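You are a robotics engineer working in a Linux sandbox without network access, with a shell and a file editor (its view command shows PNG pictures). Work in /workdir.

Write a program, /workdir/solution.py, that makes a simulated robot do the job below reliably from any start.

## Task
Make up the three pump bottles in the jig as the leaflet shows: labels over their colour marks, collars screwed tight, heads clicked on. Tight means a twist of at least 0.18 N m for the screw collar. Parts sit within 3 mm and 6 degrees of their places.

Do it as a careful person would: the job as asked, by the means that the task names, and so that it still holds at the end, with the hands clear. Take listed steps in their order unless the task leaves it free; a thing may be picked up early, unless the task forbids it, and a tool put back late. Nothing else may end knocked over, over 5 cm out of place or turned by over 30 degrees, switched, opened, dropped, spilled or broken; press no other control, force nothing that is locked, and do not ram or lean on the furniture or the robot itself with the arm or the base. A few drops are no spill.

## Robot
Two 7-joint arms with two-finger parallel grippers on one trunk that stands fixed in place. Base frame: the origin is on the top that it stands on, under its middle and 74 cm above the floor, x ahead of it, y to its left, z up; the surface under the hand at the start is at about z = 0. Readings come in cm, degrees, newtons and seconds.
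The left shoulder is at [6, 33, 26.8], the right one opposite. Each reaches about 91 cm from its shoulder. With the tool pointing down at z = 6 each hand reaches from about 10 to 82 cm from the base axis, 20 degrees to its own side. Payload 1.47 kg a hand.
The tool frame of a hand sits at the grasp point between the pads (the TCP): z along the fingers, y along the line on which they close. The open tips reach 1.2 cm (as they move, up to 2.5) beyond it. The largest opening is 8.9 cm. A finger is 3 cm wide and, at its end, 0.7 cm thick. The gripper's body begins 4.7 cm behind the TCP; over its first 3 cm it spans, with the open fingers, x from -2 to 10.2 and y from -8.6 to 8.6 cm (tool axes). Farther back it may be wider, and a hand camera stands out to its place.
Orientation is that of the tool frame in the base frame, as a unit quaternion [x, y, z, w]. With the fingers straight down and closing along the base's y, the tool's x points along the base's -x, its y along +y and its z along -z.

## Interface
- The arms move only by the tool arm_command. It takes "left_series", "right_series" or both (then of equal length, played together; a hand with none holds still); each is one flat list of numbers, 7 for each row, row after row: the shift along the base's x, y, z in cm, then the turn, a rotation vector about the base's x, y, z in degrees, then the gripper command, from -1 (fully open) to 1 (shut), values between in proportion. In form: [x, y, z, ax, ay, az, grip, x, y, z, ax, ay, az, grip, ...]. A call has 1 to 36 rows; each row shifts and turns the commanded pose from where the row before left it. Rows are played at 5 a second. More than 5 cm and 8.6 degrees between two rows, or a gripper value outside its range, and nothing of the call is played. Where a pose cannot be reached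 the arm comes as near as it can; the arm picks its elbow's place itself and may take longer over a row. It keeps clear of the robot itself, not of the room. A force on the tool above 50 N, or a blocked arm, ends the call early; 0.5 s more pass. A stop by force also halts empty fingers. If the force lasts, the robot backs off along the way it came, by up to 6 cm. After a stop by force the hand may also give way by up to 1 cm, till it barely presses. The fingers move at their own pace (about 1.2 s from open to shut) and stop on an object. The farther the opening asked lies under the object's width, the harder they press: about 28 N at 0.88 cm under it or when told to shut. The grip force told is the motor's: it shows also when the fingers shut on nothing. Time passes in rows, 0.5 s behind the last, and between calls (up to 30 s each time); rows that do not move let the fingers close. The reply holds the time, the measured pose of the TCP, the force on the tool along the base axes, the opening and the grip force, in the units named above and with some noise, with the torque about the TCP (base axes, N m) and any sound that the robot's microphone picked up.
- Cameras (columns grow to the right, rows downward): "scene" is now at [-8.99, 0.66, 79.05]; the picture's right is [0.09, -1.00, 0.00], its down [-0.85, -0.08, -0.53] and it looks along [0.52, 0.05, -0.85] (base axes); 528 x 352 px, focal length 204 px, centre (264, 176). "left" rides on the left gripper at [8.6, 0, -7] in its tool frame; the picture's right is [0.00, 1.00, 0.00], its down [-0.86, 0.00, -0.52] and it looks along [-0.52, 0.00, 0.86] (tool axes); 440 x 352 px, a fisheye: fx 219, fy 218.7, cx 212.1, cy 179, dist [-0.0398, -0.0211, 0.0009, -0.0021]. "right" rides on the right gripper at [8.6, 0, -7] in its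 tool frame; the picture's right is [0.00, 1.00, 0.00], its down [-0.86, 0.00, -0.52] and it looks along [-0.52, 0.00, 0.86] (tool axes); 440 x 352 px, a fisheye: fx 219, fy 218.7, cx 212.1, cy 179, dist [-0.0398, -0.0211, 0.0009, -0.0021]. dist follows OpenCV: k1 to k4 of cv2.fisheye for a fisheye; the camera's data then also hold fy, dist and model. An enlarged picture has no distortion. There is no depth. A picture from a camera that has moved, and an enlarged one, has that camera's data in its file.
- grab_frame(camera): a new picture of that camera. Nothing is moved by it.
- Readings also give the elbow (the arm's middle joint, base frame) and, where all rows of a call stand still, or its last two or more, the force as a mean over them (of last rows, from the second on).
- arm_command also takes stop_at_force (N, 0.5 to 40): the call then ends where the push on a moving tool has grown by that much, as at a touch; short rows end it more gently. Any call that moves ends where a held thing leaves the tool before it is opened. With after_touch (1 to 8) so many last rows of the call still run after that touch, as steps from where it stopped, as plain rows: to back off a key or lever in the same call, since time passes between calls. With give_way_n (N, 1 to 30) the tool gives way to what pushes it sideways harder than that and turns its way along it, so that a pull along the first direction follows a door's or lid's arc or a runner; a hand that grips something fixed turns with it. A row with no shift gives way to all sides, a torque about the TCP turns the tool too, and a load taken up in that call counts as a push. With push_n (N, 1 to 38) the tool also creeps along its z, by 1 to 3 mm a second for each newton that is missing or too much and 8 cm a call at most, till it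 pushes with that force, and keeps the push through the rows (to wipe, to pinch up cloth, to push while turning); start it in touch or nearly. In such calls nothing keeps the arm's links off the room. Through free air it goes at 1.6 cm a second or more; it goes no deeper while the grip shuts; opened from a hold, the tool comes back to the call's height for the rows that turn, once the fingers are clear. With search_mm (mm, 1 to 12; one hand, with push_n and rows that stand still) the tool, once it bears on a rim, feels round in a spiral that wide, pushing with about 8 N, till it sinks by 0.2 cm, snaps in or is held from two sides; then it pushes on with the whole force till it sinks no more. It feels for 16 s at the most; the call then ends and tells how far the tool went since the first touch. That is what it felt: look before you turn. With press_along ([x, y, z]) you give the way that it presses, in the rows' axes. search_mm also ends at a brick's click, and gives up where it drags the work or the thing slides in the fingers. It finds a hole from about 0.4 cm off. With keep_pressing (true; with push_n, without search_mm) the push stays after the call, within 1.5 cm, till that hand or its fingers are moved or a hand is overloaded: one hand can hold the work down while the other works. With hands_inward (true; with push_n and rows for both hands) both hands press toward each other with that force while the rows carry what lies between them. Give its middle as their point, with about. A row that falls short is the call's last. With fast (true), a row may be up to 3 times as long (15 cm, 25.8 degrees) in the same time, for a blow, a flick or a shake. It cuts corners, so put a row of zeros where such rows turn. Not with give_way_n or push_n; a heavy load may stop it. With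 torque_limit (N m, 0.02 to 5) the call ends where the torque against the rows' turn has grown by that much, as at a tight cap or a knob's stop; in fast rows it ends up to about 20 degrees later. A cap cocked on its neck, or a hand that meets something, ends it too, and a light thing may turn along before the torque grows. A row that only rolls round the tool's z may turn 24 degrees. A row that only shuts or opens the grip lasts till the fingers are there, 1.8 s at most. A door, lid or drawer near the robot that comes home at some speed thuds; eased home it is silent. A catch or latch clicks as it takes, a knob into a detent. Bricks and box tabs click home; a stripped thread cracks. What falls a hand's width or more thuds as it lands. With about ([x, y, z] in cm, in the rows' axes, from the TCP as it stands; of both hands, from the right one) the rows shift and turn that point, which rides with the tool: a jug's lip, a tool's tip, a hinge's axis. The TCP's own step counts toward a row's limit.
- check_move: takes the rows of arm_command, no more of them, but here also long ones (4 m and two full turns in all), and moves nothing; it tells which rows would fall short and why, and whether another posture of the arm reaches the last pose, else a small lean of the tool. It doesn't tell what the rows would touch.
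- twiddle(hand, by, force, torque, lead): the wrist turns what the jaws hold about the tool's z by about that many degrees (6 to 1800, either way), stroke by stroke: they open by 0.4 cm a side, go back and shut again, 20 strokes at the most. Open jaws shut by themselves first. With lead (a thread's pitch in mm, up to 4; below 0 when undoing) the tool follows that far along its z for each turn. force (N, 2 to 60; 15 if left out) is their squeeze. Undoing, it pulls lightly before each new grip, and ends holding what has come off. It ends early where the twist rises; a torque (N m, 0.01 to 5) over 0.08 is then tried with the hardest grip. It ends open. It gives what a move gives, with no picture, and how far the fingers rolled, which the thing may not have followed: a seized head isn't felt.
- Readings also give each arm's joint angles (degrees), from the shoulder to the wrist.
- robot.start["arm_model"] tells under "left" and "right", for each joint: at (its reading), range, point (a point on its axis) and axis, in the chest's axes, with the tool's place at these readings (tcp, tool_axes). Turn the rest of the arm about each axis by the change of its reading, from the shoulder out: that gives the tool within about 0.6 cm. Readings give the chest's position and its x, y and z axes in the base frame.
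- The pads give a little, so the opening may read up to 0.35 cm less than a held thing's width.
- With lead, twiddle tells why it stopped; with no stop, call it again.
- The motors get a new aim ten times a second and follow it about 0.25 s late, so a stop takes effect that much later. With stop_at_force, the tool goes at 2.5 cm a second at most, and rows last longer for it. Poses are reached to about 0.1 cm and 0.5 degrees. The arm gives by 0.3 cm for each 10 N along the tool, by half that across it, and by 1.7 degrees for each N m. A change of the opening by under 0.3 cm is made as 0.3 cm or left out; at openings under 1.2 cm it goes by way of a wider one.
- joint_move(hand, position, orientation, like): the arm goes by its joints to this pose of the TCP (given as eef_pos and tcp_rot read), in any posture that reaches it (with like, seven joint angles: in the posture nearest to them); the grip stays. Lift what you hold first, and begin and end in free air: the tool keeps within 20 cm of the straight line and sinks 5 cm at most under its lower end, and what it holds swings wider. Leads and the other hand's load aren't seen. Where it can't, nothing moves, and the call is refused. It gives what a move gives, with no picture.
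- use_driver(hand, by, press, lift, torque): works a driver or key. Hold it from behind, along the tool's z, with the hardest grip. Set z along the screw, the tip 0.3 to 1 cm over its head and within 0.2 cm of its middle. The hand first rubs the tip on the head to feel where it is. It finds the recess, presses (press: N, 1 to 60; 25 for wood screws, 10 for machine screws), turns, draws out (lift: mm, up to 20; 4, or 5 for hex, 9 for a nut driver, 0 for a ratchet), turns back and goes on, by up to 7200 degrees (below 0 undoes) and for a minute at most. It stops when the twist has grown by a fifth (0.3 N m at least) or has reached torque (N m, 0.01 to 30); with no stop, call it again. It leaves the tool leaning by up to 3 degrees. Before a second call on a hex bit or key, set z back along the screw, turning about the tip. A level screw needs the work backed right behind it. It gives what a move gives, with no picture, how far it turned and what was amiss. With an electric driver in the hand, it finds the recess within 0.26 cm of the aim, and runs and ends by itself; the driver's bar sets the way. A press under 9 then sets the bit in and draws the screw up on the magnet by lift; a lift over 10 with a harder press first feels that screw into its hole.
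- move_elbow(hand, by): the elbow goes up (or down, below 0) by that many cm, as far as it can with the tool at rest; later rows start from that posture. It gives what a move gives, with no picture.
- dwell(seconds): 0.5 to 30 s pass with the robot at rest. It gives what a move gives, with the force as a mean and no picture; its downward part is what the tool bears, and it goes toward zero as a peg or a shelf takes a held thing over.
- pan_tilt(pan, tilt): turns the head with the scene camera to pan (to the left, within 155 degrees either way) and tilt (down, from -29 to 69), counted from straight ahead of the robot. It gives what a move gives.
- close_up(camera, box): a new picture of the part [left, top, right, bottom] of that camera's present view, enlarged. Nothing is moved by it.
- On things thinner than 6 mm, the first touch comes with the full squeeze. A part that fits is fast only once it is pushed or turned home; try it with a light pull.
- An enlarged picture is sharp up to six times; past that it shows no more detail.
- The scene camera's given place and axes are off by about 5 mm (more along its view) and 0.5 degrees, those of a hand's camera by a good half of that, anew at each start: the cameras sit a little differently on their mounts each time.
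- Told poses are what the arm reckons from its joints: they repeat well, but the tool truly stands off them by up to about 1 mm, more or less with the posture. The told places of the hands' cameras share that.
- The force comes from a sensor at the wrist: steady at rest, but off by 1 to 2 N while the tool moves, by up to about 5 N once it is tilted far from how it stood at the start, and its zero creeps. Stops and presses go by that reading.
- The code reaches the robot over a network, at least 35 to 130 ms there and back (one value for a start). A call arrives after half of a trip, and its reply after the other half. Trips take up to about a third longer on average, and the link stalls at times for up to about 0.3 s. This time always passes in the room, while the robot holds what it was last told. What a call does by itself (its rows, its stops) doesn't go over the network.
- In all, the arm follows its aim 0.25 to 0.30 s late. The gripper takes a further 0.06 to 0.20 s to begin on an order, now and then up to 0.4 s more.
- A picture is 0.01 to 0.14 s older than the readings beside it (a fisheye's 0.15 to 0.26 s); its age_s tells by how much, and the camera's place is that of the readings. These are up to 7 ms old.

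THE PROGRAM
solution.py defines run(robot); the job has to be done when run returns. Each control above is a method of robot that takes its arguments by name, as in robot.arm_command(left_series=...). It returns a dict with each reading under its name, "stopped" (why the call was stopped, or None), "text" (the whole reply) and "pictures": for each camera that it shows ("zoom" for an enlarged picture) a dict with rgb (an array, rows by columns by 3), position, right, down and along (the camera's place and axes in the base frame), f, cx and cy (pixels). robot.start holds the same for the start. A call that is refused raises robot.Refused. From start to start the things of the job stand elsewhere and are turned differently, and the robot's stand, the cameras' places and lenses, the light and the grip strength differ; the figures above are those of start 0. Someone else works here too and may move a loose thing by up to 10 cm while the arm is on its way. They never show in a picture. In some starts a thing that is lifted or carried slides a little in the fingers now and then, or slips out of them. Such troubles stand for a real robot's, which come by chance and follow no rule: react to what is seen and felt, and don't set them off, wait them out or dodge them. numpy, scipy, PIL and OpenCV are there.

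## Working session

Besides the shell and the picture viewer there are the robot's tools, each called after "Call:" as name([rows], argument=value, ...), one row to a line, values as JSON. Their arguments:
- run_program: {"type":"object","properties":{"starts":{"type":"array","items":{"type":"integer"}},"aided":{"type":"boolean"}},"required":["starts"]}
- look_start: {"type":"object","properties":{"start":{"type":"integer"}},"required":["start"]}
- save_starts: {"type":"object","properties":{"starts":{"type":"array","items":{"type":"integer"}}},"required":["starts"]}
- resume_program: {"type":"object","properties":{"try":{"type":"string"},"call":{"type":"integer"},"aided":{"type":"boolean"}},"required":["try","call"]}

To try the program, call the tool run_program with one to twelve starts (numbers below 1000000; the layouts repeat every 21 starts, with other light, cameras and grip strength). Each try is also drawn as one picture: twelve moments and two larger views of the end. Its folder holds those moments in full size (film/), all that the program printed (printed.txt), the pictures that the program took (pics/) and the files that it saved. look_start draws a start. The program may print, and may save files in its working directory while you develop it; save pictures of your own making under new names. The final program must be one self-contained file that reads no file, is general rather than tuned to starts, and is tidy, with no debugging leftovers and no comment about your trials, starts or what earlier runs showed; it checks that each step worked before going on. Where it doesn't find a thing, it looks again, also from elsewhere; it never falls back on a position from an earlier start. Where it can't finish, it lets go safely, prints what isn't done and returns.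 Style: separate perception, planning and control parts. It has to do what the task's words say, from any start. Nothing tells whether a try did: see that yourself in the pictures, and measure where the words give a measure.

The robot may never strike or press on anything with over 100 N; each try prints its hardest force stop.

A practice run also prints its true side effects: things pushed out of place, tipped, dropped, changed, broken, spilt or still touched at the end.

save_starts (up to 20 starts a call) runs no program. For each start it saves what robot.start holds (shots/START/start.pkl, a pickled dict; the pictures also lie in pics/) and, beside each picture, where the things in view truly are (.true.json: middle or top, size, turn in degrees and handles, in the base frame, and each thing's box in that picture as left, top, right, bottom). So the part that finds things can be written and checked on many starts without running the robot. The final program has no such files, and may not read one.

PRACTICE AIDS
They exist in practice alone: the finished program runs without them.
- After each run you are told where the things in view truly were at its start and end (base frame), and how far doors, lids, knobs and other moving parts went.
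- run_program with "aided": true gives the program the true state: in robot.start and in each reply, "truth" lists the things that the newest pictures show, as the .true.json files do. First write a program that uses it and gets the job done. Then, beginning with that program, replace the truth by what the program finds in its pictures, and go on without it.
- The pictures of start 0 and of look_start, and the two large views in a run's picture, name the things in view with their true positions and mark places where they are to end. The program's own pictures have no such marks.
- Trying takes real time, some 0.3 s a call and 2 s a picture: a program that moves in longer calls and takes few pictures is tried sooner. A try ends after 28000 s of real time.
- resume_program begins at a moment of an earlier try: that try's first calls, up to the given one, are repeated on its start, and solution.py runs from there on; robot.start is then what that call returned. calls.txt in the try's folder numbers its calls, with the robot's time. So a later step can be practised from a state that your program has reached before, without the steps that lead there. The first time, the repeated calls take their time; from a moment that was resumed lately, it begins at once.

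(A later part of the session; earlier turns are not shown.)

```bash
cd /workdir; cat src/l_plan.py
```

```text
class Space:
    """Distances from spheres to a set of things, up to FAR."""

    FAR = 5.0

    def __init__(self, things, doubt=0.0):
        self.solids, self.doubt = [], doubt
        for thing in things:
            for piece in thing.pieces:
                R = thing.T[:3, :3]
                self.solids.append((apply(thing.T, piece.centre), R, np.abs(R) @ piece.half, piece))

    def clearance(self, spheres):
        """The least gap of each set of spheres along the last but one axis; negative on overlap."""
        flat = spheres.reshape(-1, 4)
        x, y, z, radius = np.ascontiguousarray(flat.T)
        radius = radius + self.doubt
        reach = radius + self.FAR
        gaps = np.full(len(flat), self.FAR)
        for centre, R, extent, piece in self.solids:
            near = np.flatnonzero(np.abs(z - centre[2]) < extent[2] + reach)
            near = near[np.abs(y[near] - centre[1]) < extent[1] + reach[near]]
            near = near[np.abs(x[near] - centre[0]) < extent[0] + reach[near]]
            if len(near):
                q = np.abs((flat[near, :3] - centre) @ R) - piece.half
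                across = self._box(q[:, 0] + piece.corner, q[:, 1] + piece.corner) - piece.corner
                gaps[near] = np.minimum(gaps[near], self._box(across, q[:, 2]) - radius[near])
        return gaps.reshape(spheres.shape[:-1]).min(axis=-1)

    @staticmethod
    def _box(a, b):
        return np.hypot(np.maximum(a, 0), np.maximum(b, 0)) + np.minimum(np.maximum(a, b), 0)


def sphere_gaps(sets, others):
    """The least gap between each set of spheres and one other set."""
    flat = sets.reshape(-1, 4)
    gaps = (cdist(flat[:, :3], others[:, :3]) - others[:, 3]).min(axis=1) - flat[:, 3]
    return gaps.reshape(sets.shape[:-1]).min(axis=-1)


def lowest(spheres):
    return (spheres[..., 2] - spheres[..., 3]).min(axis=-1)


def straight(poses, steps):
    """The given poses with evenly spaced ones in between."""
    return np.array([poses[0]] + [between(A, B, (k + 1) / steps) for A, B in zip(poses, poses[1:]) for k in range(steps)])


class Station:
    """A posture from which an arm's tool can follow some poses in straight lines."""

    def __init__(self, arm, poses, trace, cost):
        self.arm, self.poses, self.trace, self.cost = arm, poses, trace, cost
        self.choice = None


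class Planner:
    """Finds postures and routes for one arm at a time."""

    HAND_BULK = np.array([(0, 0, -15, 4.5), (0, 0, -9, 5.5), (9, 0, -8.3, 2.2), (0, 4.5, -4, 4.0), (0, -4.5, -4, 4.0)])

    def __init__(self, world, arms):
        self.world, self.arms = world, arms
        self.random = np.random.default_rng(0)
        self.unreached = {arm: np.full((1, 7), np.inf) for arm in arms}

    def other(self, arm):
        return next(a for a in self.arms if a is not arm)

    def space(self, without=()):
        return Space([t for t in self.world.obstacles() if t not in without and t.name not in without],
                     self.world.doubt)

    def link_gaps(self, arm, Q, space):
        """The least gaps between the arm's links and the room or its own body, and to the other arm's foot."""
        kin, other = arm.kin, self.other(arm).kin
        spheres = kin.spheres(Q, self.HAND_BULK)
        link = np.append(kin.link_of, np.full(len(self.HAND_BULK), 7))
        gaps = space.clearance(spheres[:, (link > 1) & (link < 7)])
        for outer, inner in ((link >= 5, link <= 2), (link == 7, (link == 3) | (link == 4))):
            a, b = spheres[:, outer, None], spheres[:, None, inner]
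            own = np.linalg.norm(a[..., :3] - b[..., :3], axis=-1) - a[..., 3] - b[..., 3]
            gaps = np.minimum(gaps, own.min(axis=(1, 2)) + 0.5)
        return gaps, sphere_gaps(spheres[:, link > 1], other.links[other.link_of < 2])

    def seeds(self, arm, goals):
        kin = arm.kin
        wrists = goals[:, :3, 3] - 22 * goals[:, :3, 2] - kin.shoulder
        heading = np.degrees(np.arctan2(wrists[:, 1], wrists[:, 0])) * kin.axes[0, 2]
        shapes = np.array([(-swivel, -15, swivel, 110, roll, 75, 0) for swivel in (0, -35, 35) for roll in (0, -90, 90)]
                          + [(-swivel, 25, -swivel, 70, 0, 80, 0) for swivel in (-40, 40)]
                          + [(0, -15, 0, 110, 0, -20, 0)], float)
        seeds = np.repeat(shapes[None], len(goals), axis=0)
        seeds[..., 0] += heading[:, None]
        return np.concatenate([np.radians(seeds), np.broadcast_to(arm.joints, (len(goals), 1, 7))], axis=1)

    def stations(self, arm, courses, space):
        """For each list of tool poses the best station, or None. The hand itself is not checked."""
        steps = 3 + int(max([gap(A, B)[1] for A, B in zip(courses[0], courses[0][1:])], default=0) / 20)
        paths = np.array([straight(poses, steps) for poses in courses])
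        seeds = self.seeds(arm, paths[:, 0])
        owner, Q = np.repeat(np.arange(len(paths)), seeds.shape[1]), seeds.reshape(-1, 7)
        found = [None] * len(paths)
        for _ in range(2):
            cramped = {}
            for k, trace, cost, room in sorted(self._traces(arm, paths, owner, Q, space), key=lambda t: t[2]):
                if room > 1.2 and (found[k] is None or cost < found[k].cost):
                    found[k] = Station(arm, courses[k], trace, cost)
                cramped.setdefault(k, trace[0] if room < 3 else None)
            cramped = {k: q for k, q in cramped.items() if q is not None}
            if not cramped:
                break
            Q, swings = np.array(list(cramped.values())), np.array([-1.3, -0.85, -0.4, 0.4, 0.85, 1.3])
            Q = (Q[:, None] + swings[:, None] * arm.kin.swivel(Q)[:, None]).reshape(-1, 7)
            owner = np.repeat(list(cramped), len(swings))
        return found

    def _traces(self, arm, paths, owner, seeds, space):
        """For each seed that leads along its path: the path's number, the joint angles, a cost and the least gap."""
        kin = arm.kin
        Q, good = kin.solve(paths[owner, 0], seeds)
        good &= (kin.slack(Q) > 6) & (cdist(Q, self.unreached[arm], "chebyshev").min(axis=1) > 0.3)
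        if not good.any():
            return []
        owner = owner[good]
        traces, good = kin.follow(Q[good], paths[owner])
        slack = kin.slack(traces).min(axis=1)
        good &= slack > 6
        if not good.any():
            return []
        owner, traces, slack = owner[good], traces[good], slack[good]
        gaps, to_other = (g.reshape(len(traces), -1).min(axis=1) for g in self.link_gaps(arm, traces.reshape(-1, 7), space))
        gaps, J = np.minimum(gaps, to_other - 2), np.degrees(traces)
        costs = (np.maximum(0, 30 - slack) / 20 + np.maximum(0, 4 - gaps) / 2 + np.clip(14 - to_other, 0, 6) / 2
                 + np.maximum(0, 45 - J[..., 3].min(axis=1)) / 25 + np.maximum(0, -50 - J[:, 0, 1]) / 15
                 + np.maximum(0, 25 - np.abs(J[..., 5]).min(axis=1)) / 20
                 + 0.3 * (J[:, 0, 2] / 70) ** 2 + 0.3 * (J[:, 0, 4] / 100) ** 2
                 + np.ptp(J[..., :6], axis=1).max(axis=1) / 100
                 + np.abs(J[:, 0] - np.degrees(arm.joints)).sum(axis=1) / 800)
        return zip(owner, traces, costs, gaps)

    def best_station(self, arms, courses, costs, space, batch=24):
        """The cheapest station of any of the arms for any of the courses (its `choice`), or None."""
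        order, best = np.argsort(costs, kind="stable"), None
        for first in range(0, len(order), batch):
            chosen = order[first:first + batch]
            if best and costs[chosen[0]] + 0.4 > best.cost:
                break
            for arm in arms:
                for k, station in zip(chosen, self.stations(arm, [courses[k] for k in chosen], space)):
                    if station:
                        station.cost, station.choice = station.cost + costs[k], k
                        best = station if not best or station.cost < best.cost else best
        return best

    def viewpoint(self, arms, target, distance, azimuth_cost=None, slants=(27, 42), beyond=None):
        """A station from which a hand's camera has a clear view of a point.

        azimuth_cost rates the direction in which the camera stands off from the point.
        """
        sight = np.array([-LENS[0], 0.0, math.sqrt(distance ** 2 - LENS[0] ** 2)])
        poses, costs = [], []
        for azimuth, slant, roll in itertools.product(range(0, 360, 20), slants, (0, -40, 40, -90, 90, 180)):
            out = level(azimuth) * math.sin(math.radians(slant)) + UP * math.cos(math.radians(slant))
            R = turn(out, roll) @ axes(-out, UP) @ axes(sight, (0, 0, -1)).T
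            poses.append(pose(R, target + distance * out - R @ LENS))
            costs.append(angle(R[:, 2], -UP) / 50 + (azimuth_cost(azimuth) if azimuth_cost else 0))
        poses, costs = np.array(poses), np.array(costs)
        space = self.space()
        lenses = poses[:, :3, :3] @ LENS + poses[:, :3, 3]
        rays = target + unit(lenses - target)[:, None] * np.linspace(1.5, distance, 16)[:, None]
        rays = np.concatenate([rays, np.full((*rays.shape[:2], 1), -self.world.doubt)], axis=2)
        hidden = self.space([beyond, "unseen"]).clearance(rays)
        hands = carried(poses, hand_spheres(WIDEST))
        costs += 3.0 * (hidden < 0.1) + np.maximum(0, 1 - hidden) + np.maximum(0, PART_CEILING - lowest(hands)) / 4
        free = space.clearance(hands) > 2.0
        return self.best_station(arms, poses[free, None], costs[free], space)

    def rest(self, arm, busy=None):
        """A station near the arm's own shoulder, away from the spheres `busy` of the other arm."""
        kin, space = arm.kin, self.space()
        courses, costs = [], []
        spots = ((26, 6), (26, 18), (34, 6), (34, 18), (34, 30))
        for heading, (radius, height) in itertools.product((20, 0, 45, 80, 120, -25), spots):
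            out = level(heading * kin.side)
            courses.append([pose(axes(-UP + out * height / 30, out), kin.shoulder + radius * out + height * UP)])
            costs.append(abs(heading - 20) / 100 + radius / 30 + height / 40)
        load, best = arm.load(), None
        for station, cost in zip(self.stations(arm, courses, space), costs):
            if station:
                moving = kin.spheres(station.trace[:1], load)[:, np.count_nonzero(kin.link_of < 2):]
                apart = 20.0 if busy is None else min(sphere_gaps(moving, busy)[0], 20.0)
                station.cost += cost + (20 - apart) ** 2 / 60
                if apart > 3 and space.clearance(moving)[0] > 3 and (not best or station.cost < best.cost):
                    best = station
        return best

    def rule_out(self, station):
        """Keeps postures like that of a station from being chosen again."""
        self.unreached[station.arm] = np.vstack([self.unreached[station.arm], station.trace[0]])

    def route(self, arm, goal, stride):
        """Joint angles to pass through on a free way to `goal`, if possible above all loose parts; or None.

        They lie at most `stride` degrees apart.
        """
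        way = self._way(arm, goal, PART_CEILING) or self._way(arm, goal, 0.0)
        return way and [q for a, b in zip(way, way[1:]) for q in self._split(arm.kin, a, b, stride)]

    def _way(self, arm, goal, floor):
        kin, other, start = arm.kin, self.other(arm), arm.joints
        space, load = self.space(), arm.load()
        standing = other.kin.spheres(other.joints[None], other.load())[0]

        def clearance(Q):
            hand = carried(kin.tool(Q), load)
            body = kin.spheres(Q, self.HAND_BULK)[:, np.count_nonzero(kin.link_of < 2):]
            gaps = [space.clearance(hand), self.link_gaps(arm, Q, space)[0], sphere_gaps(body, standing) - 2]
            return np.column_stack([np.min(gaps, axis=0), lowest(hand) - floor + 2.5])

        ends = np.array([start, goal])
        end_gaps, end_tools = clearance(ends) - 0.15, kin.tool(ends)

        def free(Q):
            away = cdist(kin.tool(Q)[:, :3, 3], end_tools[:, :3, 3])
            return (clearance(Q) > np.minimum(2.5, (end_gaps + 0.2 * away[..., None]).min(axis=1))).all(axis=1)

        def passable(a, b):
            count = int(np.degrees(np.abs(b - a) @ (1.2, 1.2, 1, 1, 0.6, 0.6, 0.3)) / 4) + 3
            return free(np.linspace(a, b, count)).all()

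        direct = np.linspace(start, goal, 5)
        detours = [shifted(T, lift * UP + back * unit((kin.shoulder - T[:3, 3]) * (1, 1, 0)))
                   for lift, back in ((6, 0), (14, 0), (8, 12)) for T in kin.tool(direct)]
        extra, good = kin.solve(np.array(detours), np.tile(direct, (3, 1)))
        extra, nodes, known = extra[good], ends, {}
        for spread in (0.15, 0.3, 0.5, 0.8, 0.3, None):
            extra = extra[kin.slack(extra) > 8]
            nodes = np.vstack([nodes, extra[free(extra)][:25]]) if len(extra) else nodes
            way = self._search(nodes, known, passable)
            if way or spread is None:
                return way and list(nodes[way])
            extra = self.random.normal(self.random.choice(np.vstack([direct, direct, nodes[:17]]), 80), spread)

    @staticmethod
    def _search(nodes, known, passable, budget=120):
        """The shortest way from node 0 to node 1, checking links only as they are needed."""
        lengths = cdist(*[nodes * (1.2, 1.2, 1, 1, 0.6, 0.6, 0.4)] * 2) + 0.3
        for _ in range(budget):
            for (a, b), good in known.items():
                if not good:
                    lengths[a, b] = lengths[b, a] = 0
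            before = dijkstra(lengths, indices=1, return_predecessors=True)[1]
            way = [0]
            while way[-1] > 1 or len(way) == 1:
                way.append(before[way[-1]])
            if way[-1] < 0:
                return None
            for link in zip(way, way[1:]):
                if link not in known:
                    known[link] = passable(*nodes[list(link)])
                if not known[link]:
                    break
            else:
                return way
        return None

    def _split(self, kin, a, b, stride):
        """Cuts a joint-space line into stretches that are short and straight enough for joint_move."""
        tools = kin.tool(np.linspace(a, b, 9))
        tips = tools[:, :3, 3]
        bend = np.linalg.norm(tips - np.linspace(tips[0], tips[-1], 9), axis=1).max()
        distance, degrees = np.sum([gap(A, B) for A, B in zip(tools, tools[1:])], axis=0)
        short = max(3 * distance, degrees, *np.degrees(np.abs(b - a))) < stride
        if short and bend < 12 and tips[:, 2].min() > min(tips[0, 2], tips[-1, 2]) - 2.5:
            return [b]
        return self._split(kin, a, (a + b) / 2, stride) + self._split(kin, (a + b) / 2, b, stride)
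```

```bash
cd /workdir; cat src/l_reach.py
```

```text
RELEASE = 0.9
LEAST_GAP, BRUSHING = 0.14, -0.3

# A way to deal with a part: the goals to take it to, the steepest pitch of the hold, a cost for
# what is left to do afterwards, and the least gap between the fingers and what lies round the part.
Choice = collections.namedtuple("Choice", "goals steepest left least_gap", defaults=(180, 0, LEAST_GAP))


class Hold:
    """A way to hold a part: the tool's pose in the part's frame, and the openings on it and before."""

    def __init__(self, tool, width, opening, cost):
        self.tool, self.width, self.opening, self.cost = tool, width, opening, cost

    def moved(self, tool):
        return Hold(tool, self.width, self.opening, self.cost)


class Goal:
    """A pose in which a part is let go, `fall` above its rest: in a pocket's stack, in a hole or on the ground."""

    def __init__(self, rest, fall, cost, pocket=None, propped=False):
        self.rest, self.fall, self.cost, self.pocket = rest, fall, cost, pocket
        self.propped = propped or pocket is not None
        self.T = shifted(rest, fall * UP)

    def moved(self, shift):
        return Goal(shifted(self.rest, shift), self.fall, self.cost, self.pocket, self.propped)


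@functools.cache
def hand_room(width, opening):
    """Spheres round the room that a hand needs to close from one opening to another."""
    spheres = hand_spheres(opening)
    spheres[:, 3] += 0.4 * (spheres[:, 2] < -2.5)
    closed = hand_spheres(width)
    return np.vstack([spheres, closed[closed[:, 2] > finger_reach(width) - 1]])


@functools.cache
def ways_to_hold(kind, grip):
    """Tool poses in a part's frame that bring the pads onto a grip: poses, pitches, costs and groups.

    Pitch 0 is from the part's top; the poses of one group differ only by small shifts.
    """
    (low, high), reach = grip.heights, finger_reach(grip.width)
    line = np.outer(np.linspace(low, high, 25), UP)
    rolls = np.array([grip.frame @ pose(turn(UP, roll)) for roll in grip.rolls])
    centres = (high - 1.5, (low + high) / 2, low + 1.5) if high - low > 3 else ((low + high) / 2,)
    pitches = (0, 180, *(sign * pitch for pitch in (12, 25, 35, 45, 55, 65, 77, 90, 103, 125, 135, 145, 162) for sign in (1, -1)))
    shifts = list(itertools.product((0.1, 0.3, 0.55, 0.8, 1.1, 1.4), (0, -0.5, 0.5, -0.8, 0.8, -1.05, 1.05, -1.3, 1.3)))
    rows = []
    for group, (pitch, centre) in enumerate(itertools.product(pitches, centres)):
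        R = turn((0, 1, 0), 180 + pitch)
        for bite, side in shifts:
            T = pose(R, centre * UP + R @ (side, 0, bite - reach))
            x, _, z = apply(inverse(T), line).T
            inset = np.minimum(np.minimum(1.55 - np.abs(x), reach - z), z - reach + 4)
            firmness = np.clip(inset / 0.5, 0, 1).mean() * (high - low) / min(high - low, 2.5)
            if firmness > 0.3 and inset.max() > 0.4:
                cost = grip.cost + 3 * (1 - min(firmness, 1)) + 4 * max(0.6 - firmness, 0) + 0.2 * abs(side) + 0.1 * (high - centre) * (len(centres) > 1)
                rows += [(roll @ T, pitch, cost, group * len(rolls) + k) for k, roll in enumerate(rolls)]
    return tuple(map(np.array, zip(*rows)))


def raised(T, spheres, least):
    """A pose lifted till the spheres that ride with it are above all loose parts."""
    return shifted(T, max(least, PART_CEILING + 1 - lowest(carried(T, spheres))) * UP)


def drawn_back(T, distance):
    return shifted(T, -distance * T[:3, 2])


class Handling:
    """Chooses how a part is grasped and where it is put."""

    GROUND = ("table", "board")
    GOOD_ENOUGH = 6.0

    def __init__(self, planner):
        self.planner, self.world = planner, planner.world
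        self.failed_grasps, self.detours = [], 0

    def seats(self, part, pockets):
        """The goals that mount a part over one of the pockets."""
        kind, goals = part.kind, []
        yaws = (0,) if kind is BOTTLE else range(-180, 180, 15)
        for pocket, yaw, fall in itertools.product(pockets, yaws, (0, 1) if kind is COLLAR else (0,)):
            T = self.world.seat(kind, pocket) @ pose(turn(UP, yaw), kind.perch * UP)
            goals.append(Goal(T, fall, 1 + abs(yaw) / 200 if kind is HEAD and yaw else 3 * fall, pocket))
        return sorted(goals, key=lambda goal: goal.cost)

    def free_spots(self, part, R, falls=(0,)):
        """The goals that lay a part, turned by R and any yaw, on roomy level ground near the jig."""
        world, around = self.world, np.array([level(a) for a in range(0, 360, 45)])
        places = world.grounded(apply(world.bench, grid((-26, 14), (-36, 52), 0, 2.0).reshape(-1, 3)))
        radius = np.linalg.norm((part.kind.points - part.kind.middle) @ R[:2].T, axis=1).max() + 1
        even = np.ptp(world.grounded(places[:, None] + radius * around)[..., 2], axis=1) < 0.1
        places = places[even & (places[:, 2] < BOARD_TOP + 1) & world.on_table(places, 8)]
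        probes = np.column_stack([places + UP, np.full(len(places), radius + 1.5)])[:, None]
        room = self.planner.space([part, *self.GROUND]).clearance(probes)
        tall = Space([thing for thing in world.fixtures() if thing.name in ("post", "walls", "leaflet")])
        headroom = tall.clearance(np.column_stack([places + 20 * UP, np.full(len(places), 18.0)])[:, None])
        elbow_room = cdist(places[:, :2], [arm.kin.shoulder[:2] for arm in self.planner.arms]).min(axis=1)
        costs = (np.linalg.norm(places - world.bench[:3, 3], axis=1) / 30 - room / 2.5
                 + np.maximum(0, 3 - headroom) / 4 + np.maximum(0, 27 - elbow_room) / 4)
        costs[room <= 0] = np.inf
        goals = []
        for _ in range(6):
            best = np.argmin(costs)
            if np.isfinite(costs[best]):
                goals += [Goal(part.kind.laid(turn(UP, yaw) @ R, places[best]), fall, costs[best] + 2 + 3 * fall)
                          for yaw in range(0, 360, 30) for fall in falls]
            costs[np.linalg.norm(places - places[best], axis=1) < 7] = np.inf
        return sorted(goals, key=lambda goal: goal.cost)

    def refuges(self, part, R):
        """The goals that lay down a part that is held turned by R, as near to a way of resting as can be."""
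        rest, goals = part.kind.levelled(R), []
        for share in (0, 0.35, 0.6, 1):
            spots = self.free_spots(part, between(pose(rest), pose(R), share)[:3, :3], (0, 0.8))
            goals += [Goal(goal.rest, goal.fall, goal.cost + 6 * share) for goal in spots]
        return sorted(goals, key=lambda goal: goal.cost)

    def rack_spots(self, part):
        """The goals that stand a part, as it is, on the rack, where a level hand can get at it."""
        R, goals = part.kind.levelled(part.T[:3, :3]), []
        for place, yaw in itertools.product(RACK_SHELVES, range(-60, 61, 30)):
            turned = turn(UP, bearing(self.world.bench[:3, 0]) + yaw - bearing(R[:, 0])) @ R
            goals.append(Goal(part.kind.laid(turned, apply(self.world.bench, (*place, RACK_TOP))), 0, abs(yaw) / 60))
        return sorted(goals, key=lambda goal: goal.cost)

    def _support(self, kind, goal):
        """The things right under a goal."""
        if goal.pocket is None:
            height = apply(goal.T, kind.points)[:, 2].min() - goal.fall
            return [Thing("ground", [block((-30, 30), (-30, 30), (height - 9, height))], pose(None, goal.T[:3, 3] * (1, 1, 0)))]
        stack = [part for part in self.world.parts if part.pocket == goal.pocket and part.kind is not kind]
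        return stack + [thing for thing in self.world.fixtures() if thing.name == "jig"] * (kind is BOTTLE)

    def holds(self, part, choice):
        """The holds that leave the hand room at the part and over the goals, the best first."""
        kind, planner, best = part.kind, self.planner, {}
        highest = max(choice.goals, key=lambda goal: goal.fall)
        own, support = Space([Thing(kind.name, kind.pieces, pose())]), Space(self._support(kind, highest))
        on_rack = part.middle[2] > RACK_TOP
        under, flattest = ((*self.GROUND, "rack"), 0.25) if on_rack else (self.GROUND, -0.22)
        ground = Space([thing for thing in self.world.fixtures() if thing.name in under])
        others = planner.space([part, *under])
        for grip, spare in itertools.product(kind.grips, (1.8, 0.9) if choice.least_gap > 0 else (0.9, 0.6)):
            tools, pitches, costs, groups = ways_to_hold(kind, grip)
            at_part, at_goal = part.T @ tools, highest.T @ tools
            keep = np.flatnonzero((np.abs(pitches) <= choice.steepest) & (at_part[:, 2, 2] < flattest)
                                  & (np.abs(at_part[:, 2, 1]) < 0.62) & (at_goal[:, 2, 2] < 0.6))
            room, letting_go = (hand_room(grip.width, grip.width + more) for more in (spare, RELEASE))
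            for space, poses, spheres, least in ((ground, at_part, room, choice.least_gap),
                                                 (support, at_goal, letting_go, 0.1),
                                                 (own, tools, hand_spheres(grip.width + 0.5), 0.2),
                                                 (others, at_part, room, choice.least_gap)):
                keep = keep[space.clearance(carried(poses[keep], spheres)) > least] if len(keep) else keep
            if not len(keep):
                continue
            to_ground, to_others = (space.clearance(carried(at_part[keep], room)) for space in (ground, others))
            total = (costs[keep] + 0.6 * (spare < 1) + np.abs(pitches[keep]) / 60 + 2.5 * np.abs(at_part[keep, 2, 1])
                     + np.degrees(np.arccos(-at_part[keep, 2, 2].clip(-1, 1))) / 50
                     + 2 * np.maximum(0, 1 - to_others) + 3 * np.maximum(0, 0.35 - to_ground)
                     + 15 * (np.maximum(0, LEAST_GAP - to_others) + np.maximum(0, LEAST_GAP - to_ground))
                     + 3 * np.maximum(0, 0.5 - support.clearance(carried(at_goal[keep], letting_go))))
            for T in self.failed_grasps:
                total += 1.5 * (np.linalg.norm((at_part[keep] - T)[:, :3] * (3, 3, 3, 1), axis=(1, 2)) < 1.8)
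            for k, cost in zip(keep, total):
                if (grip, groups[k]) not in best or cost < best[grip, groups[k]].cost:
                    best[grip, groups[k]] = Hold(tools[k], grip.width, grip.width + spare, cost)
        return sorted(best.values(), key=lambda hold: hold.cost)

    @staticmethod
    def _clear_of(part, hold):
        """How far the tool has to draw back to have its finger tips clear of the part."""
        return min(finger_reach(hold.width) - apply(inverse(hold.tool), part.kind.points)[:, 2].min() + 1.2, 7.0)

    def pick_course(self, part, hold):
        """Tool poses above the part, just before it, on it, and with it lifted."""
        hand, grasp = hand_room(hold.width, hold.opening), part.T @ hold.tool
        ready = drawn_back(grasp, self._clear_of(part, hold))
        load = np.vstack([hand, carried(inverse(hold.tool), part.kind.spheres)])
        return [raised(ready, hand, 1), ready, grasp, raised(grasp, load, 4)]

    def put_course(self, part, hold, goal):
        """Tool poses above the goal, on it, clear of the part, and lifted away."""
        hand, release = hand_room(hold.width, hold.width + RELEASE), goal.T @ hold.tool
        clear = drawn_back(release, self._clear_of(part, hold))
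        load = np.vstack([hand, carried(inverse(hold.tool), part.kind.spheres)])
        return [raised(release, load, 4 if goal.pocket is None else part.kind.hover), release, clear, raised(clear, hand, 2)]

    @staticmethod
    def _gaps(courses, spheres, space):
        """The least gap of the spheres along each course."""
        courses = np.array(courses)
        halfway = courses[:, 1:].copy()
        halfway[..., :3, 3] = (courses[:, 1:, :3, 3] + courses[:, :-1, :3, 3]) / 2
        return space.clearance(carried(np.concatenate([courses, halfway], axis=1), spheres)).min(axis=1)

    def put_station(self, arm, part, hold, goals):
        """The best station to put a held part at one of the goals, and that goal; or None."""
        planner, hand = self.planner, hand_room(hold.width, hold.width + RELEASE)
        space = planner.space([part])
        courses = np.array([self.put_course(part, hold, goal) for goal in goals])
        free = np.flatnonzero(self._gaps(courses, hand, space) > 0.08)
        if not len(free):
            return None
        bulk = hand[hand[:, 2] < -2.5]
        costs = np.array([goals[k].cost for k in free]) + np.maximum(0, 1.5 - self._gaps(courses[free], bulk, space))
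        station = planner.best_station([arm], courses[free], costs, space)
        return station and (station, goals[free[station.choice]])

    def pick_station(self, part, choice):
        """The best station to grasp a part such that it can be put at one of a choice's goals, and the hold; or None."""
        planner, space, goals = self.planner, self.planner.space([part]), choice.goals
        holds, best, tries = self.holds(part, choice) if goals else [], None, 0
        for first in range(0, min(len(holds), 240), 24):
            batch = [(hold, self.pick_course(part, hold)) for hold in holds[first:first + 24]]
            batch = [(hold, course) for hold, course in batch
                     if self._gaps([course], hand_room(hold.width, hold.opening), space)[0] > choice.least_gap]
            options = [(hold, station) for arm in planner.arms if batch
                       for (hold, _), station in zip(batch, planner.stations(arm, [c for _, c in batch], space)) if station]
            for hold, station in sorted(options, key=lambda option: option[0].cost + option[1].cost):
                station.cost += hold.cost
                tries += 1 + 5 * bool(best)
                if tries > 60 or best and station.cost + goals[0].cost + 0.5 > best[0].cost:
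                    break
                put = self.put_station(station.arm, part, hold, goals)
                if put and (not best or station.cost + put[0].cost < best[0].cost):
                    station.cost += put[0].cost
                    best = (station, hold)
            if best or tries > 60:
                break
        return best

    def choices(self, part, pockets):
        """Ways to deal with a part, from the plainest way to mount it to a mere move into the open."""
        kind, seats = part.kind, self.seats(part, pockets)
        if part.tilt < (20 if kind is BOTTLE else 120):
            yield Choice(seats, 0)
            yield Choice(seats, 35)
        if kind is not INSERT and 10 < part.tilt < 120:
            yield Choice(self.free_spots(part, np.eye(3)), 90)
        if kind is not BOTTLE:
            yield Choice(seats, 110)
        if part.tilt > 120:
            if kind is not BOTTLE and part.middle[2] < RACK_TOP:
                yield Choice(self.rack_spots(part))
            for R, _ in kind.rests:
                if abs(R[2, 2]) < 0.5:
                    yield Choice(self.free_spots(part, R, (0, 0.4, 0.8)), left=4)
        spots = [goal for goal in self.free_spots(part, kind.levelled(part.T[:3, :3]))
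                 if not self.detours or self.planner.random.random() < 0.3]
        yield Choice(spots, left=6)
        yield Choice(spots, left=30, least_gap=BRUSHING)

    def plan(self, part, pockets):
        """The station and hold to grasp a part by, and the goals to take it to; or None."""
        best, least, detour = None, math.inf, False
        for choice in self.choices(part, pockets):
            left = choice.left * (1 + self.detours)
            found = self.pick_station(part, choice) if least > self.GOOD_ENOUGH + left else None
            if found and found[0].cost + left < least:
                best, least, detour = (*found, choice.goals), found[0].cost + left, left > 0
        self.detours = self.detours + 1 if detour else 0
        return best

    def overhead_station(self, part, height, yaws, rolls, opening):
        """The best station to work straight down on a mounted part, with the tool rolled to and fro."""
        courses = []
        for yaw in yaws:
            T = pose(axes(-UP, level(yaw)), np.append(part.T[:2, 3], height))
            turned = [pose(turn(UP, roll) @ T[:3, :3], T[:3, 3]) for roll in rolls]
            courses.append([shifted(T, 7 * UP), T, *turned, shifted([T, *turned][-1], 7 * UP)])
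        space = self.planner.space([p for p in self.world.parts if p.pocket == part.pocket])
        hand = hand_room(opening, opening)
        gaps = np.array([space.clearance(carried(straight(course, 3), hand)).min() for course in courses])
        free = np.flatnonzero(gaps > LEAST_GAP)
        return self.planner.best_station(self.planner.arms, [courses[k] for k in free], np.maximum(0, 2 - gaps[free]), space)
```

```bash
cd /workdir; cat src/m_control.py src/p_eyes.py
```

```text
# ---------------------------------------------------------------------------------------------
# Control: the arms and their grippers.
# ---------------------------------------------------------------------------------------------

class Setback(Exception):
    """A step has not worked and can be tried anew; things may have moved `near` some place."""

    def __init__(self, reason, near=None):
        super().__init__(reason)
        self.near = near


class Refusal(Setback):
    """The robot has not taken an order."""


class Stuck(Exception):
    """The job cannot go on."""


class Link:
    """The connection to the robot, with its latest readings."""

    def __init__(self, robot):
        self.robot = robot
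        self.readings = dict(robot.start)
        self.settled, self.clicks = True, 0

    def call(self, control, **arguments):
        try:
            reply = getattr(self.robot, control)(**arguments)
        except self.robot.Refused as refusal:
            raise Refusal(f"{control} was refused: {refusal}") from None
        self.readings.update(reply)
        self.clicks += any(sound in (reply.get("heard") or "") for sound in ("snap", "click"))
        if control not in ("grab_frame", "close_up"):
            self.settled = control == "dwell"
        return reply

    def settle(self):
        if not self.settled:
            self.call("dwell", seconds=0.5)


class Arm:
    def __init__(self, link, name):
        self.link, self.name = link, name
        self.kin = Kinematics(link.readings["arm_model"][name], np.array(link.readings["chest position"]))
        self.opening = min(self.width, WIDEST)
        self.held, self.hold = None, None

    def _reading(self, what):
        return np.array(self.link.readings[f"{self.name}_{what}"], float)

    @property
    def tool(self):
        return pose(Rotation.from_quat(self._reading("tcp_rot")).as_matrix(), self._reading("eef_pos"))

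    @property
    def joints(self):
        return np.radians(self._reading("joint angles"))

    @property
    def width(self):
        return float(self._reading("grip_width"))

    @property
    def force(self):
        return self._reading("force")

    @property
    def holding(self):
        """Whether the part that was taken is still between the fingers."""
        return self.held is not None and self.width > self.hold.width - 0.55

    @property
    def held_pose(self):
        return self.tool @ inverse(self.hold.tool)

    def load(self):
        """Spheres round the hand and the part in it, in the tool frame."""
        spheres = hand_spheres(self.width)
        if self.held is None:
            return spheres
        return np.vstack([spheres, carried(inverse(self.hold.tool), self.held.kind.spheres)])

    def play(self, rows, **options):
        grip = float(np.clip(1 - 2 * self.opening / WIDEST, -1, 1))
        series = [float(v) for row in rows for v in (*row, grip)]
        return self.link.call("arm_command", **{f"{self.name}_series": series}, **options)

    def set_opening(self, width):
        self.opening = width
        self.play([np.zeros(6)])

    def _line(self, goal, step, **options):
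        """Moves the tool straight toward a pose, `step` cm a row; returns why it was stopped, or None."""
        start = self.tool
        distance, degrees = gap(start, goal)
        count = max(1, math.ceil(max(distance / step, degrees / 6)))
        row = np.append(goal[:3, 3] - start[:3, 3], np.degrees(rot_log(goal[:3, :3] @ start[:3, :3].T))) / count
        for first in range(0, count, 36):
            stopped = self.play([row] * min(36, count - first), **options)["stopped"]
            if stopped:
                return stopped
        return None

    def move(self, goal, step=1.5):
        stopped = self._line(goal, step)
        if stopped:
            raise Setback(f"the {self.name} hand was {stopped}")

    def touch(self, goal, force, step=0.4):
        """Moves toward a pose till the push has grown by `force`; tells whether it has."""
        stopped = self._line(goal, step, stop_at_force=force)
        self.link.settle()
        if self.held and not self.holding:
            raise Setback(f"the {self.held.name} has left the fingers")
        return bool(stopped)

    def place(self, goal, point=(0, 0, 0)):
        """Brings the tool to a pose through free air, and takes out the error left at a point that rides with it."""
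        self.move(goal)
        self.link.settle()
        for _ in range(2):
            miss = apply(goal, point) - apply(self.tool, point)
            if 0.06 < np.linalg.norm(miss) < 1:
                self.play([(*miss, 0, 0, 0)])
                self.link.settle()
        distance, degrees = gap(self.tool, goal)
        if distance > 0.4 or degrees > 2:
            raise Setback(f"the {self.name} hand stays {distance:.1f} cm and {degrees:.0f} degrees off its aim")

    def roll(self, degrees):
        """Turns the tool about the vertical."""
        self.move(pose(turn(UP, degrees) @ self.tool[:3, :3], self.tool[:3, 3]))
        self.link.settle()

    def twiddle(self, degrees, torque, lead):
        """Turns what is between the fingers, stroke by stroke; tells whether the twist reached the torque."""
        reply = self.link.call("twiddle", hand=self.name, by=degrees, force=20, torque=torque, lead=lead)
        self.opening = self.width
        return "torque" in (reply["stopped"] or "")

    def travel(self, route):
        """Goes through some postures; tells whether the arm has taken each of them."""
        for q in route:
            T = self.kin.tool(q[None])[0]
            try:
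                reply = self.link.call("joint_move", hand=self.name, position=T[:3, 3].tolist(),
                                       orientation=Rotation.from_matrix(T[:3, :3]).as_quat().tolist(),
                                       like=np.degrees(q).tolist())
            except Refusal:
                return False
            if reply["stopped"] or gap(self.tool, T)[0] > 1.5:
                raise Setback(f"the {self.name} arm was stopped on its way: {reply['stopped']}")
            wanted, taken = self.kin.spheres(np.array([q, self.joints]), Planner.HAND_BULK)
            if np.linalg.norm(wanted - taken, axis=1).max() > 5:
                print("other posture", np.degrees(q), np.degrees(self.joints))  # DEV
                return False
        return True


class Mover:
    """Takes one arm to a station while the other keeps out of its way."""

    def __init__(self, planner):
        self.planner = planner
        self.resting = set()

    def go(self, station):
        arm, other = station.arm, self.planner.other(station.arm)
        busy = arm.kin.spheres(np.vstack([arm.joints, station.trace[::2]]), Planner.HAND_BULK)
        standing = other.kin.spheres(other.joints[None], Planner.HAND_BULK)[:, np.count_nonzero(other.kin.link_of < 2):]
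        if other not in self.resting or sphere_gaps(standing, busy[1:].reshape(-1, 4))[0] < 8:
            if not self.park(other, busy.reshape(-1, 4)):
                self.planner.rule_out(station)
                raise Setback(f"the {other.name} arm has no place to wait")
        if not self._travel(station):
            self.resting.discard(other)
            raise Setback(f"the {arm.name} arm finds no free way")

    def park(self, arm, busy=None):
        """Takes an arm to a place of rest; tells whether it has come there."""
        for _ in range(3):
            station = self.planner.rest(arm, busy)
            if station and self._travel(station):
                self.resting.add(arm)
                return True
        return False

    def _travel(self, station):
        """Tells whether the arm has come to the station; if not, that station is not chosen again."""
        arm = station.arm
        self.resting.discard(arm)
        for stride in (100, 45):
            route = self.planner.route(arm, station.trace[0], stride)
            if route and arm.travel(route):
                return True
        self.planner.rule_out(station)
        return False


# ---------------------------------------------------------------------------------------------
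# Looking: moves the cameras and keeps the world up to date.
# ---------------------------------------------------------------------------------------------

class Cameras:
    """Takes pictures."""

    def __init__(self, link, arms):
        self.link, self.arms = link, {arm.name: arm for arm in arms}
        self.cameras = {name: Camera(name) for name in ("scene", *self.arms)}
        self.pictures = dict(link.readings["pictures"])

    def _view(self, name, picture):
        spheres = [arm.kin.spheres(arm.joints[None], hand_spheres(arm.width))[0] for arm in self.arms.values()]
        if name in self.arms:
            told = self.arms[name].tool @ CAMERA_MOUNT
        else:
            told = pose(axes(picture["along"], picture["right"]), picture["position"])
        return View(self.cameras[name], picture, told, np.vstack(spheres))

    def whole(self, name):
        self.link.settle()
        self.pictures[name] = self.link.call("grab_frame", camera=name)["pictures"][name]
        return self._view(name, self.pictures[name])

    def close(self, name, point, radius):
        """An enlarged picture of a ball of that radius round a point."""
        self.link.settle()
        frame = self._view(name, self.pictures[name])
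        local = frame.local(point)
        half = np.clip(frame.focal[0] * radius / np.linalg.norm(local), frame.size[0] / 12, frame.size[1] / 2 - 1)
        middle = np.clip(frame.pixels(local), half, frame.size - half)
        reply = self.link.call("close_up", camera=name, box=[*map(float, middle - half), *map(float, middle + half)])
        return self._view(name, reply["pictures"]["zoom"])

    def find_world(self):
        """A first rough world from the head's camera, which looks about if it has to."""
        for aim in (None, (0, 55), (25, 55), (-25, 55), (0, 40)):
            if aim:
                self.link.call("pan_tilt", pan=aim[0], tilt=aim[1])
            view = self.whole("scene")
            bench, score = find_bench(view)
            if score > 0.4:
                return World(bench, find_leaflet(view, bench))
        raise Stuck("the board with the jig is not to be seen")


def toward(azimuth):
    """Rates the sides from which a camera may look by their nearness to one side."""
    return lambda side: abs(wrap(side - azimuth)) / 30


def apart(azimuths):
    """Rates the sides from which a camera may look by how much they differ from some others."""
    return lambda side: sum(max(0, 110 - abs(wrap(side - azimuth))) / 25 for azimuth in azimuths)


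class Eyes:
    """Finds and measures things with the hands' cameras."""

    GLIMPSED, FOUND, SURE = 0.22, 0.33, 0.5
    # Places on the bench to look at, each with the side to look from.
    SWEEPS = (((3, 32, 0), (-8, 34, -90), (0, 30, 180), (-8, 0, 0), (3, 0, 180), (3, -32, 0), (-8, -34, 90), (0, -30, 180)),
              ((20, 34, 90), (0, 50, 0), (-25, 45, 0), (-24, 16, 60), (-24, -16, -60), (-22, -48, 45), (20, -32, -90),
               (10, -10, -90), (10, 10, 90)))

    def __init__(self, cameras, mover):
        self.cameras, self.mover = cameras, mover
        self.planner, self.world, self.arms = mover.planner, mover.planner.world, mover.planner.arms
        self.views = []

    def _go(self, target, distance, azimuth_cost, slants=(27, 42), beyond=None, arm=None):
        """Takes a hand's camera to a view of a point, if possible the nearer hand's; returns its arm."""
        arms = sorted(self.arms, key=lambda a: math.dist(a.kin.shoulder, target) - 10 * (a not in self.mover.resting))
        for farther, chosen in itertools.product((0, 3, 7, 12), [arm] if arm else arms):
            station = self.planner.viewpoint([chosen], target, distance + farther, azimuth_cost, slants, beyond)
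            try:
                if station:
                    self.mover.go(station)
                    return chosen
            except Setback as setback:
                print(f"Trying another viewpoint: {setback}.")
        raise Setback("no camera can be brought to look")

    def calibrate(self, arm):
        """Finds the jig and the errors of a hand's camera together, from views all round the jig."""
        world, camera, views = self.world, self.cameras.cameras[arm.name], []
        target = apply(world.bench, JigTop.middle)
        for side in (180, 90, 0, -90, 135, 45, -45, -135):
            self._go(target, 32, toward(bearing(arm.kin.shoulder - target) + side), (22, 35), arm=arm)
            views.append(self.cameras.close(arm.name, target, 15))
            self.views.append(self.cameras.whole(arm.name))
            if len(views) >= 4:
                fit = Fit(JigTop, centre_jig(views[-4], world.bench), views, None, (2, 2, 0.05, 0.05, 0.05, 3),
                          (1, 0.6, 0.3, 0.2, 0.15), cameras=[camera])
                if fit.score > self.SURE:
                    world.bench, world.doubt = fit.T, 0.0
                    return balance(camera, views, world.bench)
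                camera.correction = np.eye(4)
        raise Setback(f"the {arm.name} camera does not make out the jig")

    def read_marks(self):
        world, views = self.world, []
        target = apply(world.bench, (JIG_SPAN[0][0] - 1, 0, JIG_TOP - 1))
        for azimuth in (150, 210, 180, 120, 240):
            arm = self._go(target, 26, toward(azimuth), (45, 55))
            views.append(self.cameras.close(arm.name, target, 13))
            world.marks = read_marks(world, views)
            if world.marks:
                return
        raise Setback("the colour marks cannot be read")

    def survey(self):
        """Looks for the parts whose places are not known, till all are found or all places are searched."""
        world, views, ruled_out = self.world, self.views, []
        sweeps = [[(apply(world.bench, (x, y, 2)), side) for x, y, side in sweep] for sweep in self.SWEEPS]
        if world.last_seen is not None:
            sweeps.insert(0, [(world.grounded(world.last_seen) + 2 * UP, side) for side in (180, 60, -60)])
        self.views = []
        for sweep in itertools.takewhile(lambda _: world.missing(), sweeps):
            for target, side in sweep:
                views.append(self.cameras.whole(self._go(target, 40, toward(side), (15, 27)).name))
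            for part in world.missing():
                self._find(part, views, ruled_out)
        world.surveyed, world.last_seen = True, None

    def _find(self, wanted, views, ruled_out):
        """Adds a missing part to the world if the views, and where they leave doubt a closer look, show it."""
        for score, part in candidates(self.world, wanted, views, ruled_out):
            print("candidate", part.name, round(score, 2), part.middle, part.pocket)  # DEV
            if score < self.GLIMPSED:
                return
            if score > self.SURE and part.pocket is None or self.locate(part):
                self.world.parts.append(part)
                return
            ruled_out.append(part)

    def _close_view(self, arm, part):
        return self.cameras.close(arm.name, part.middle, part.shape.size + 1.5)

    def locate(self, part):
        """Measures a part from near by, and a standing bottle's label too; tells whether it is there."""
        world, views, side, found = self.world, [], None, False
        while len(views) < (5 if found else 3):
            cost = apart([bearing(view.eye - part.middle) for view in views]) if side is None else toward(side)
            arm = self._go(part.middle, 18 + 1.3 * part.shape.size, cost, (27, 42) if side is None else (42, 55), part)
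            views.append(self._close_view(arm, part))
            if len(views) > 1:
                fit = measure(world, part, views[-3:])
                print("locate", part.name, fit and (round(fit.score, 2), np.array(list(fit.scores.values())), apply(fit.T, part.kind.middle), round(angle(fit.T[:3, 2], UP))))  # DEV
                found = bool(fit) and fit.score > self.FOUND and min(fit.scores.values()) > self.GLIMPSED
            if found:
                part.T = fit.T
                if part.kind is not BOTTLE or part.tilt > 20 or turn_to_label(world, part, views):
                    break
                side = bearing(part.T[:3, 0])
        return found

    def confirm(self, arm, part):
        """Takes a last look at a part from the hand that is about to touch it."""
        spread = (0.3, 0.3, 0.05, 0.2, 0.2, 3)
        fit = refit(self.world, part, [self._close_view(arm, part)], spread)
        distance, degrees = gap(fit.T, part.T)
        print("confirm", part.name, round(fit.score, 2), fit.T[:3, 3] - part.T[:3, 3], round(degrees, 1), fit.T[:3, 3])  # DEV
        if fit.score < self.GLIMPSED or distance > 0.5:
            raise Setback(f"the {part.name} is not where it was", part.middle)
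        part.T = fit.T

    def measure_hold(self, arm):
        """Finds how the part now sits in the hand."""
        part, T = arm.held, arm.held_pose
        view = self.cameras.close(arm.name, apply(T, part.kind.middle), part.kind.size + 1.5)
        if not arm.holding:
            raise Setback(f"the {part.name} has left the fingers")
        found = fit_in_hand(part, T, view, arm.tool, arm.hold.width)
        if found is not T: print("in hand", part.name, apply(found, part.kind.middle) - apply(T, part.kind.middle), gap(found, T)[1])  # DEV
        arm.hold = arm.hold.moved(inverse(found) @ arm.tool)

    def aim(self, arm, pocket):
        """The shift from where a held part's seat was thought to be to where its hand's camera sees it."""
        world, kind = self.world, arm.held.kind
        before, support = world.seat(kind, pocket)[:3, 3], world.under(kind, pocket)
        things, spread = [Thing(kind.name, kind.pieces, arm.held_pose)], (0.3, 0.3, 0.02, 0.1, 0.1, 3)
        if support:
            fit = refit(world, support, [self._close_view(arm, support)], spread, hidden_by=things)
            print("aim", support.name, round(fit.score, 2), fit.T[:3, 3] - support.T[:3, 3], fit.T[:3, 3])  # DEV
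            if sum(len(edges.points) for edges in fit.edges) < 20:
                return np.zeros(3)
            if fit.score < self.GLIMPSED:
                support.checked = False
                raise Setback(f"the {support.name} is not to be seen in its place")
            support.T = fit.T
            return world.seat(kind, pocket)[:3, 3] - before
        view = self.cameras.close(arm.name, before + kind.entry * UP, 9)
        fit = Fit(JigTop, world.bench, [view], None, spread, FINE, [view.cover(things + world.parts)])
        shift = apply(fit.T @ inverse(world.bench), before) - before
        print("aim jig", round(fit.score, 2), shift)  # DEV
        return shift * (1, 1, 0) * (fit.score > self.FOUND)

    def inspect(self, parts):
        """Measures mounted parts from two sides."""
        world, views = self.world, {part: [] for part in parts}
        target = np.mean([part.middle for part in parts], axis=0)
        for azimuth in (135, 225):
            arm = self._go(target - 3 * world.bench[:3, 0], 24, toward(azimuth), (45, 55))
            for part in parts:
                views[part].append(self._close_view(arm, part))
        for part in parts:
            fit = measure(world, part, views[part])
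            print("inspect", part.name, part.pocket, round(fit.score, 2), fit.T[:3, 3] - world.seat(part.kind, part.pocket)[:3, 3], round(angle(fit.T[:3, 2], UP), 1), round(wrap(bearing(fit.T[:3, 0]) - 180), 1))  # DEV
            if fit.score > self.FOUND:
                part.T = fit.T
                if part.kind is BOTTLE:
                    turn_to_label(world, part, views[part])
            elif not self.locate(part):
                world.parts.remove(part)
                raise Setback(f"the {part.name} is not in its place", part.middle)
```

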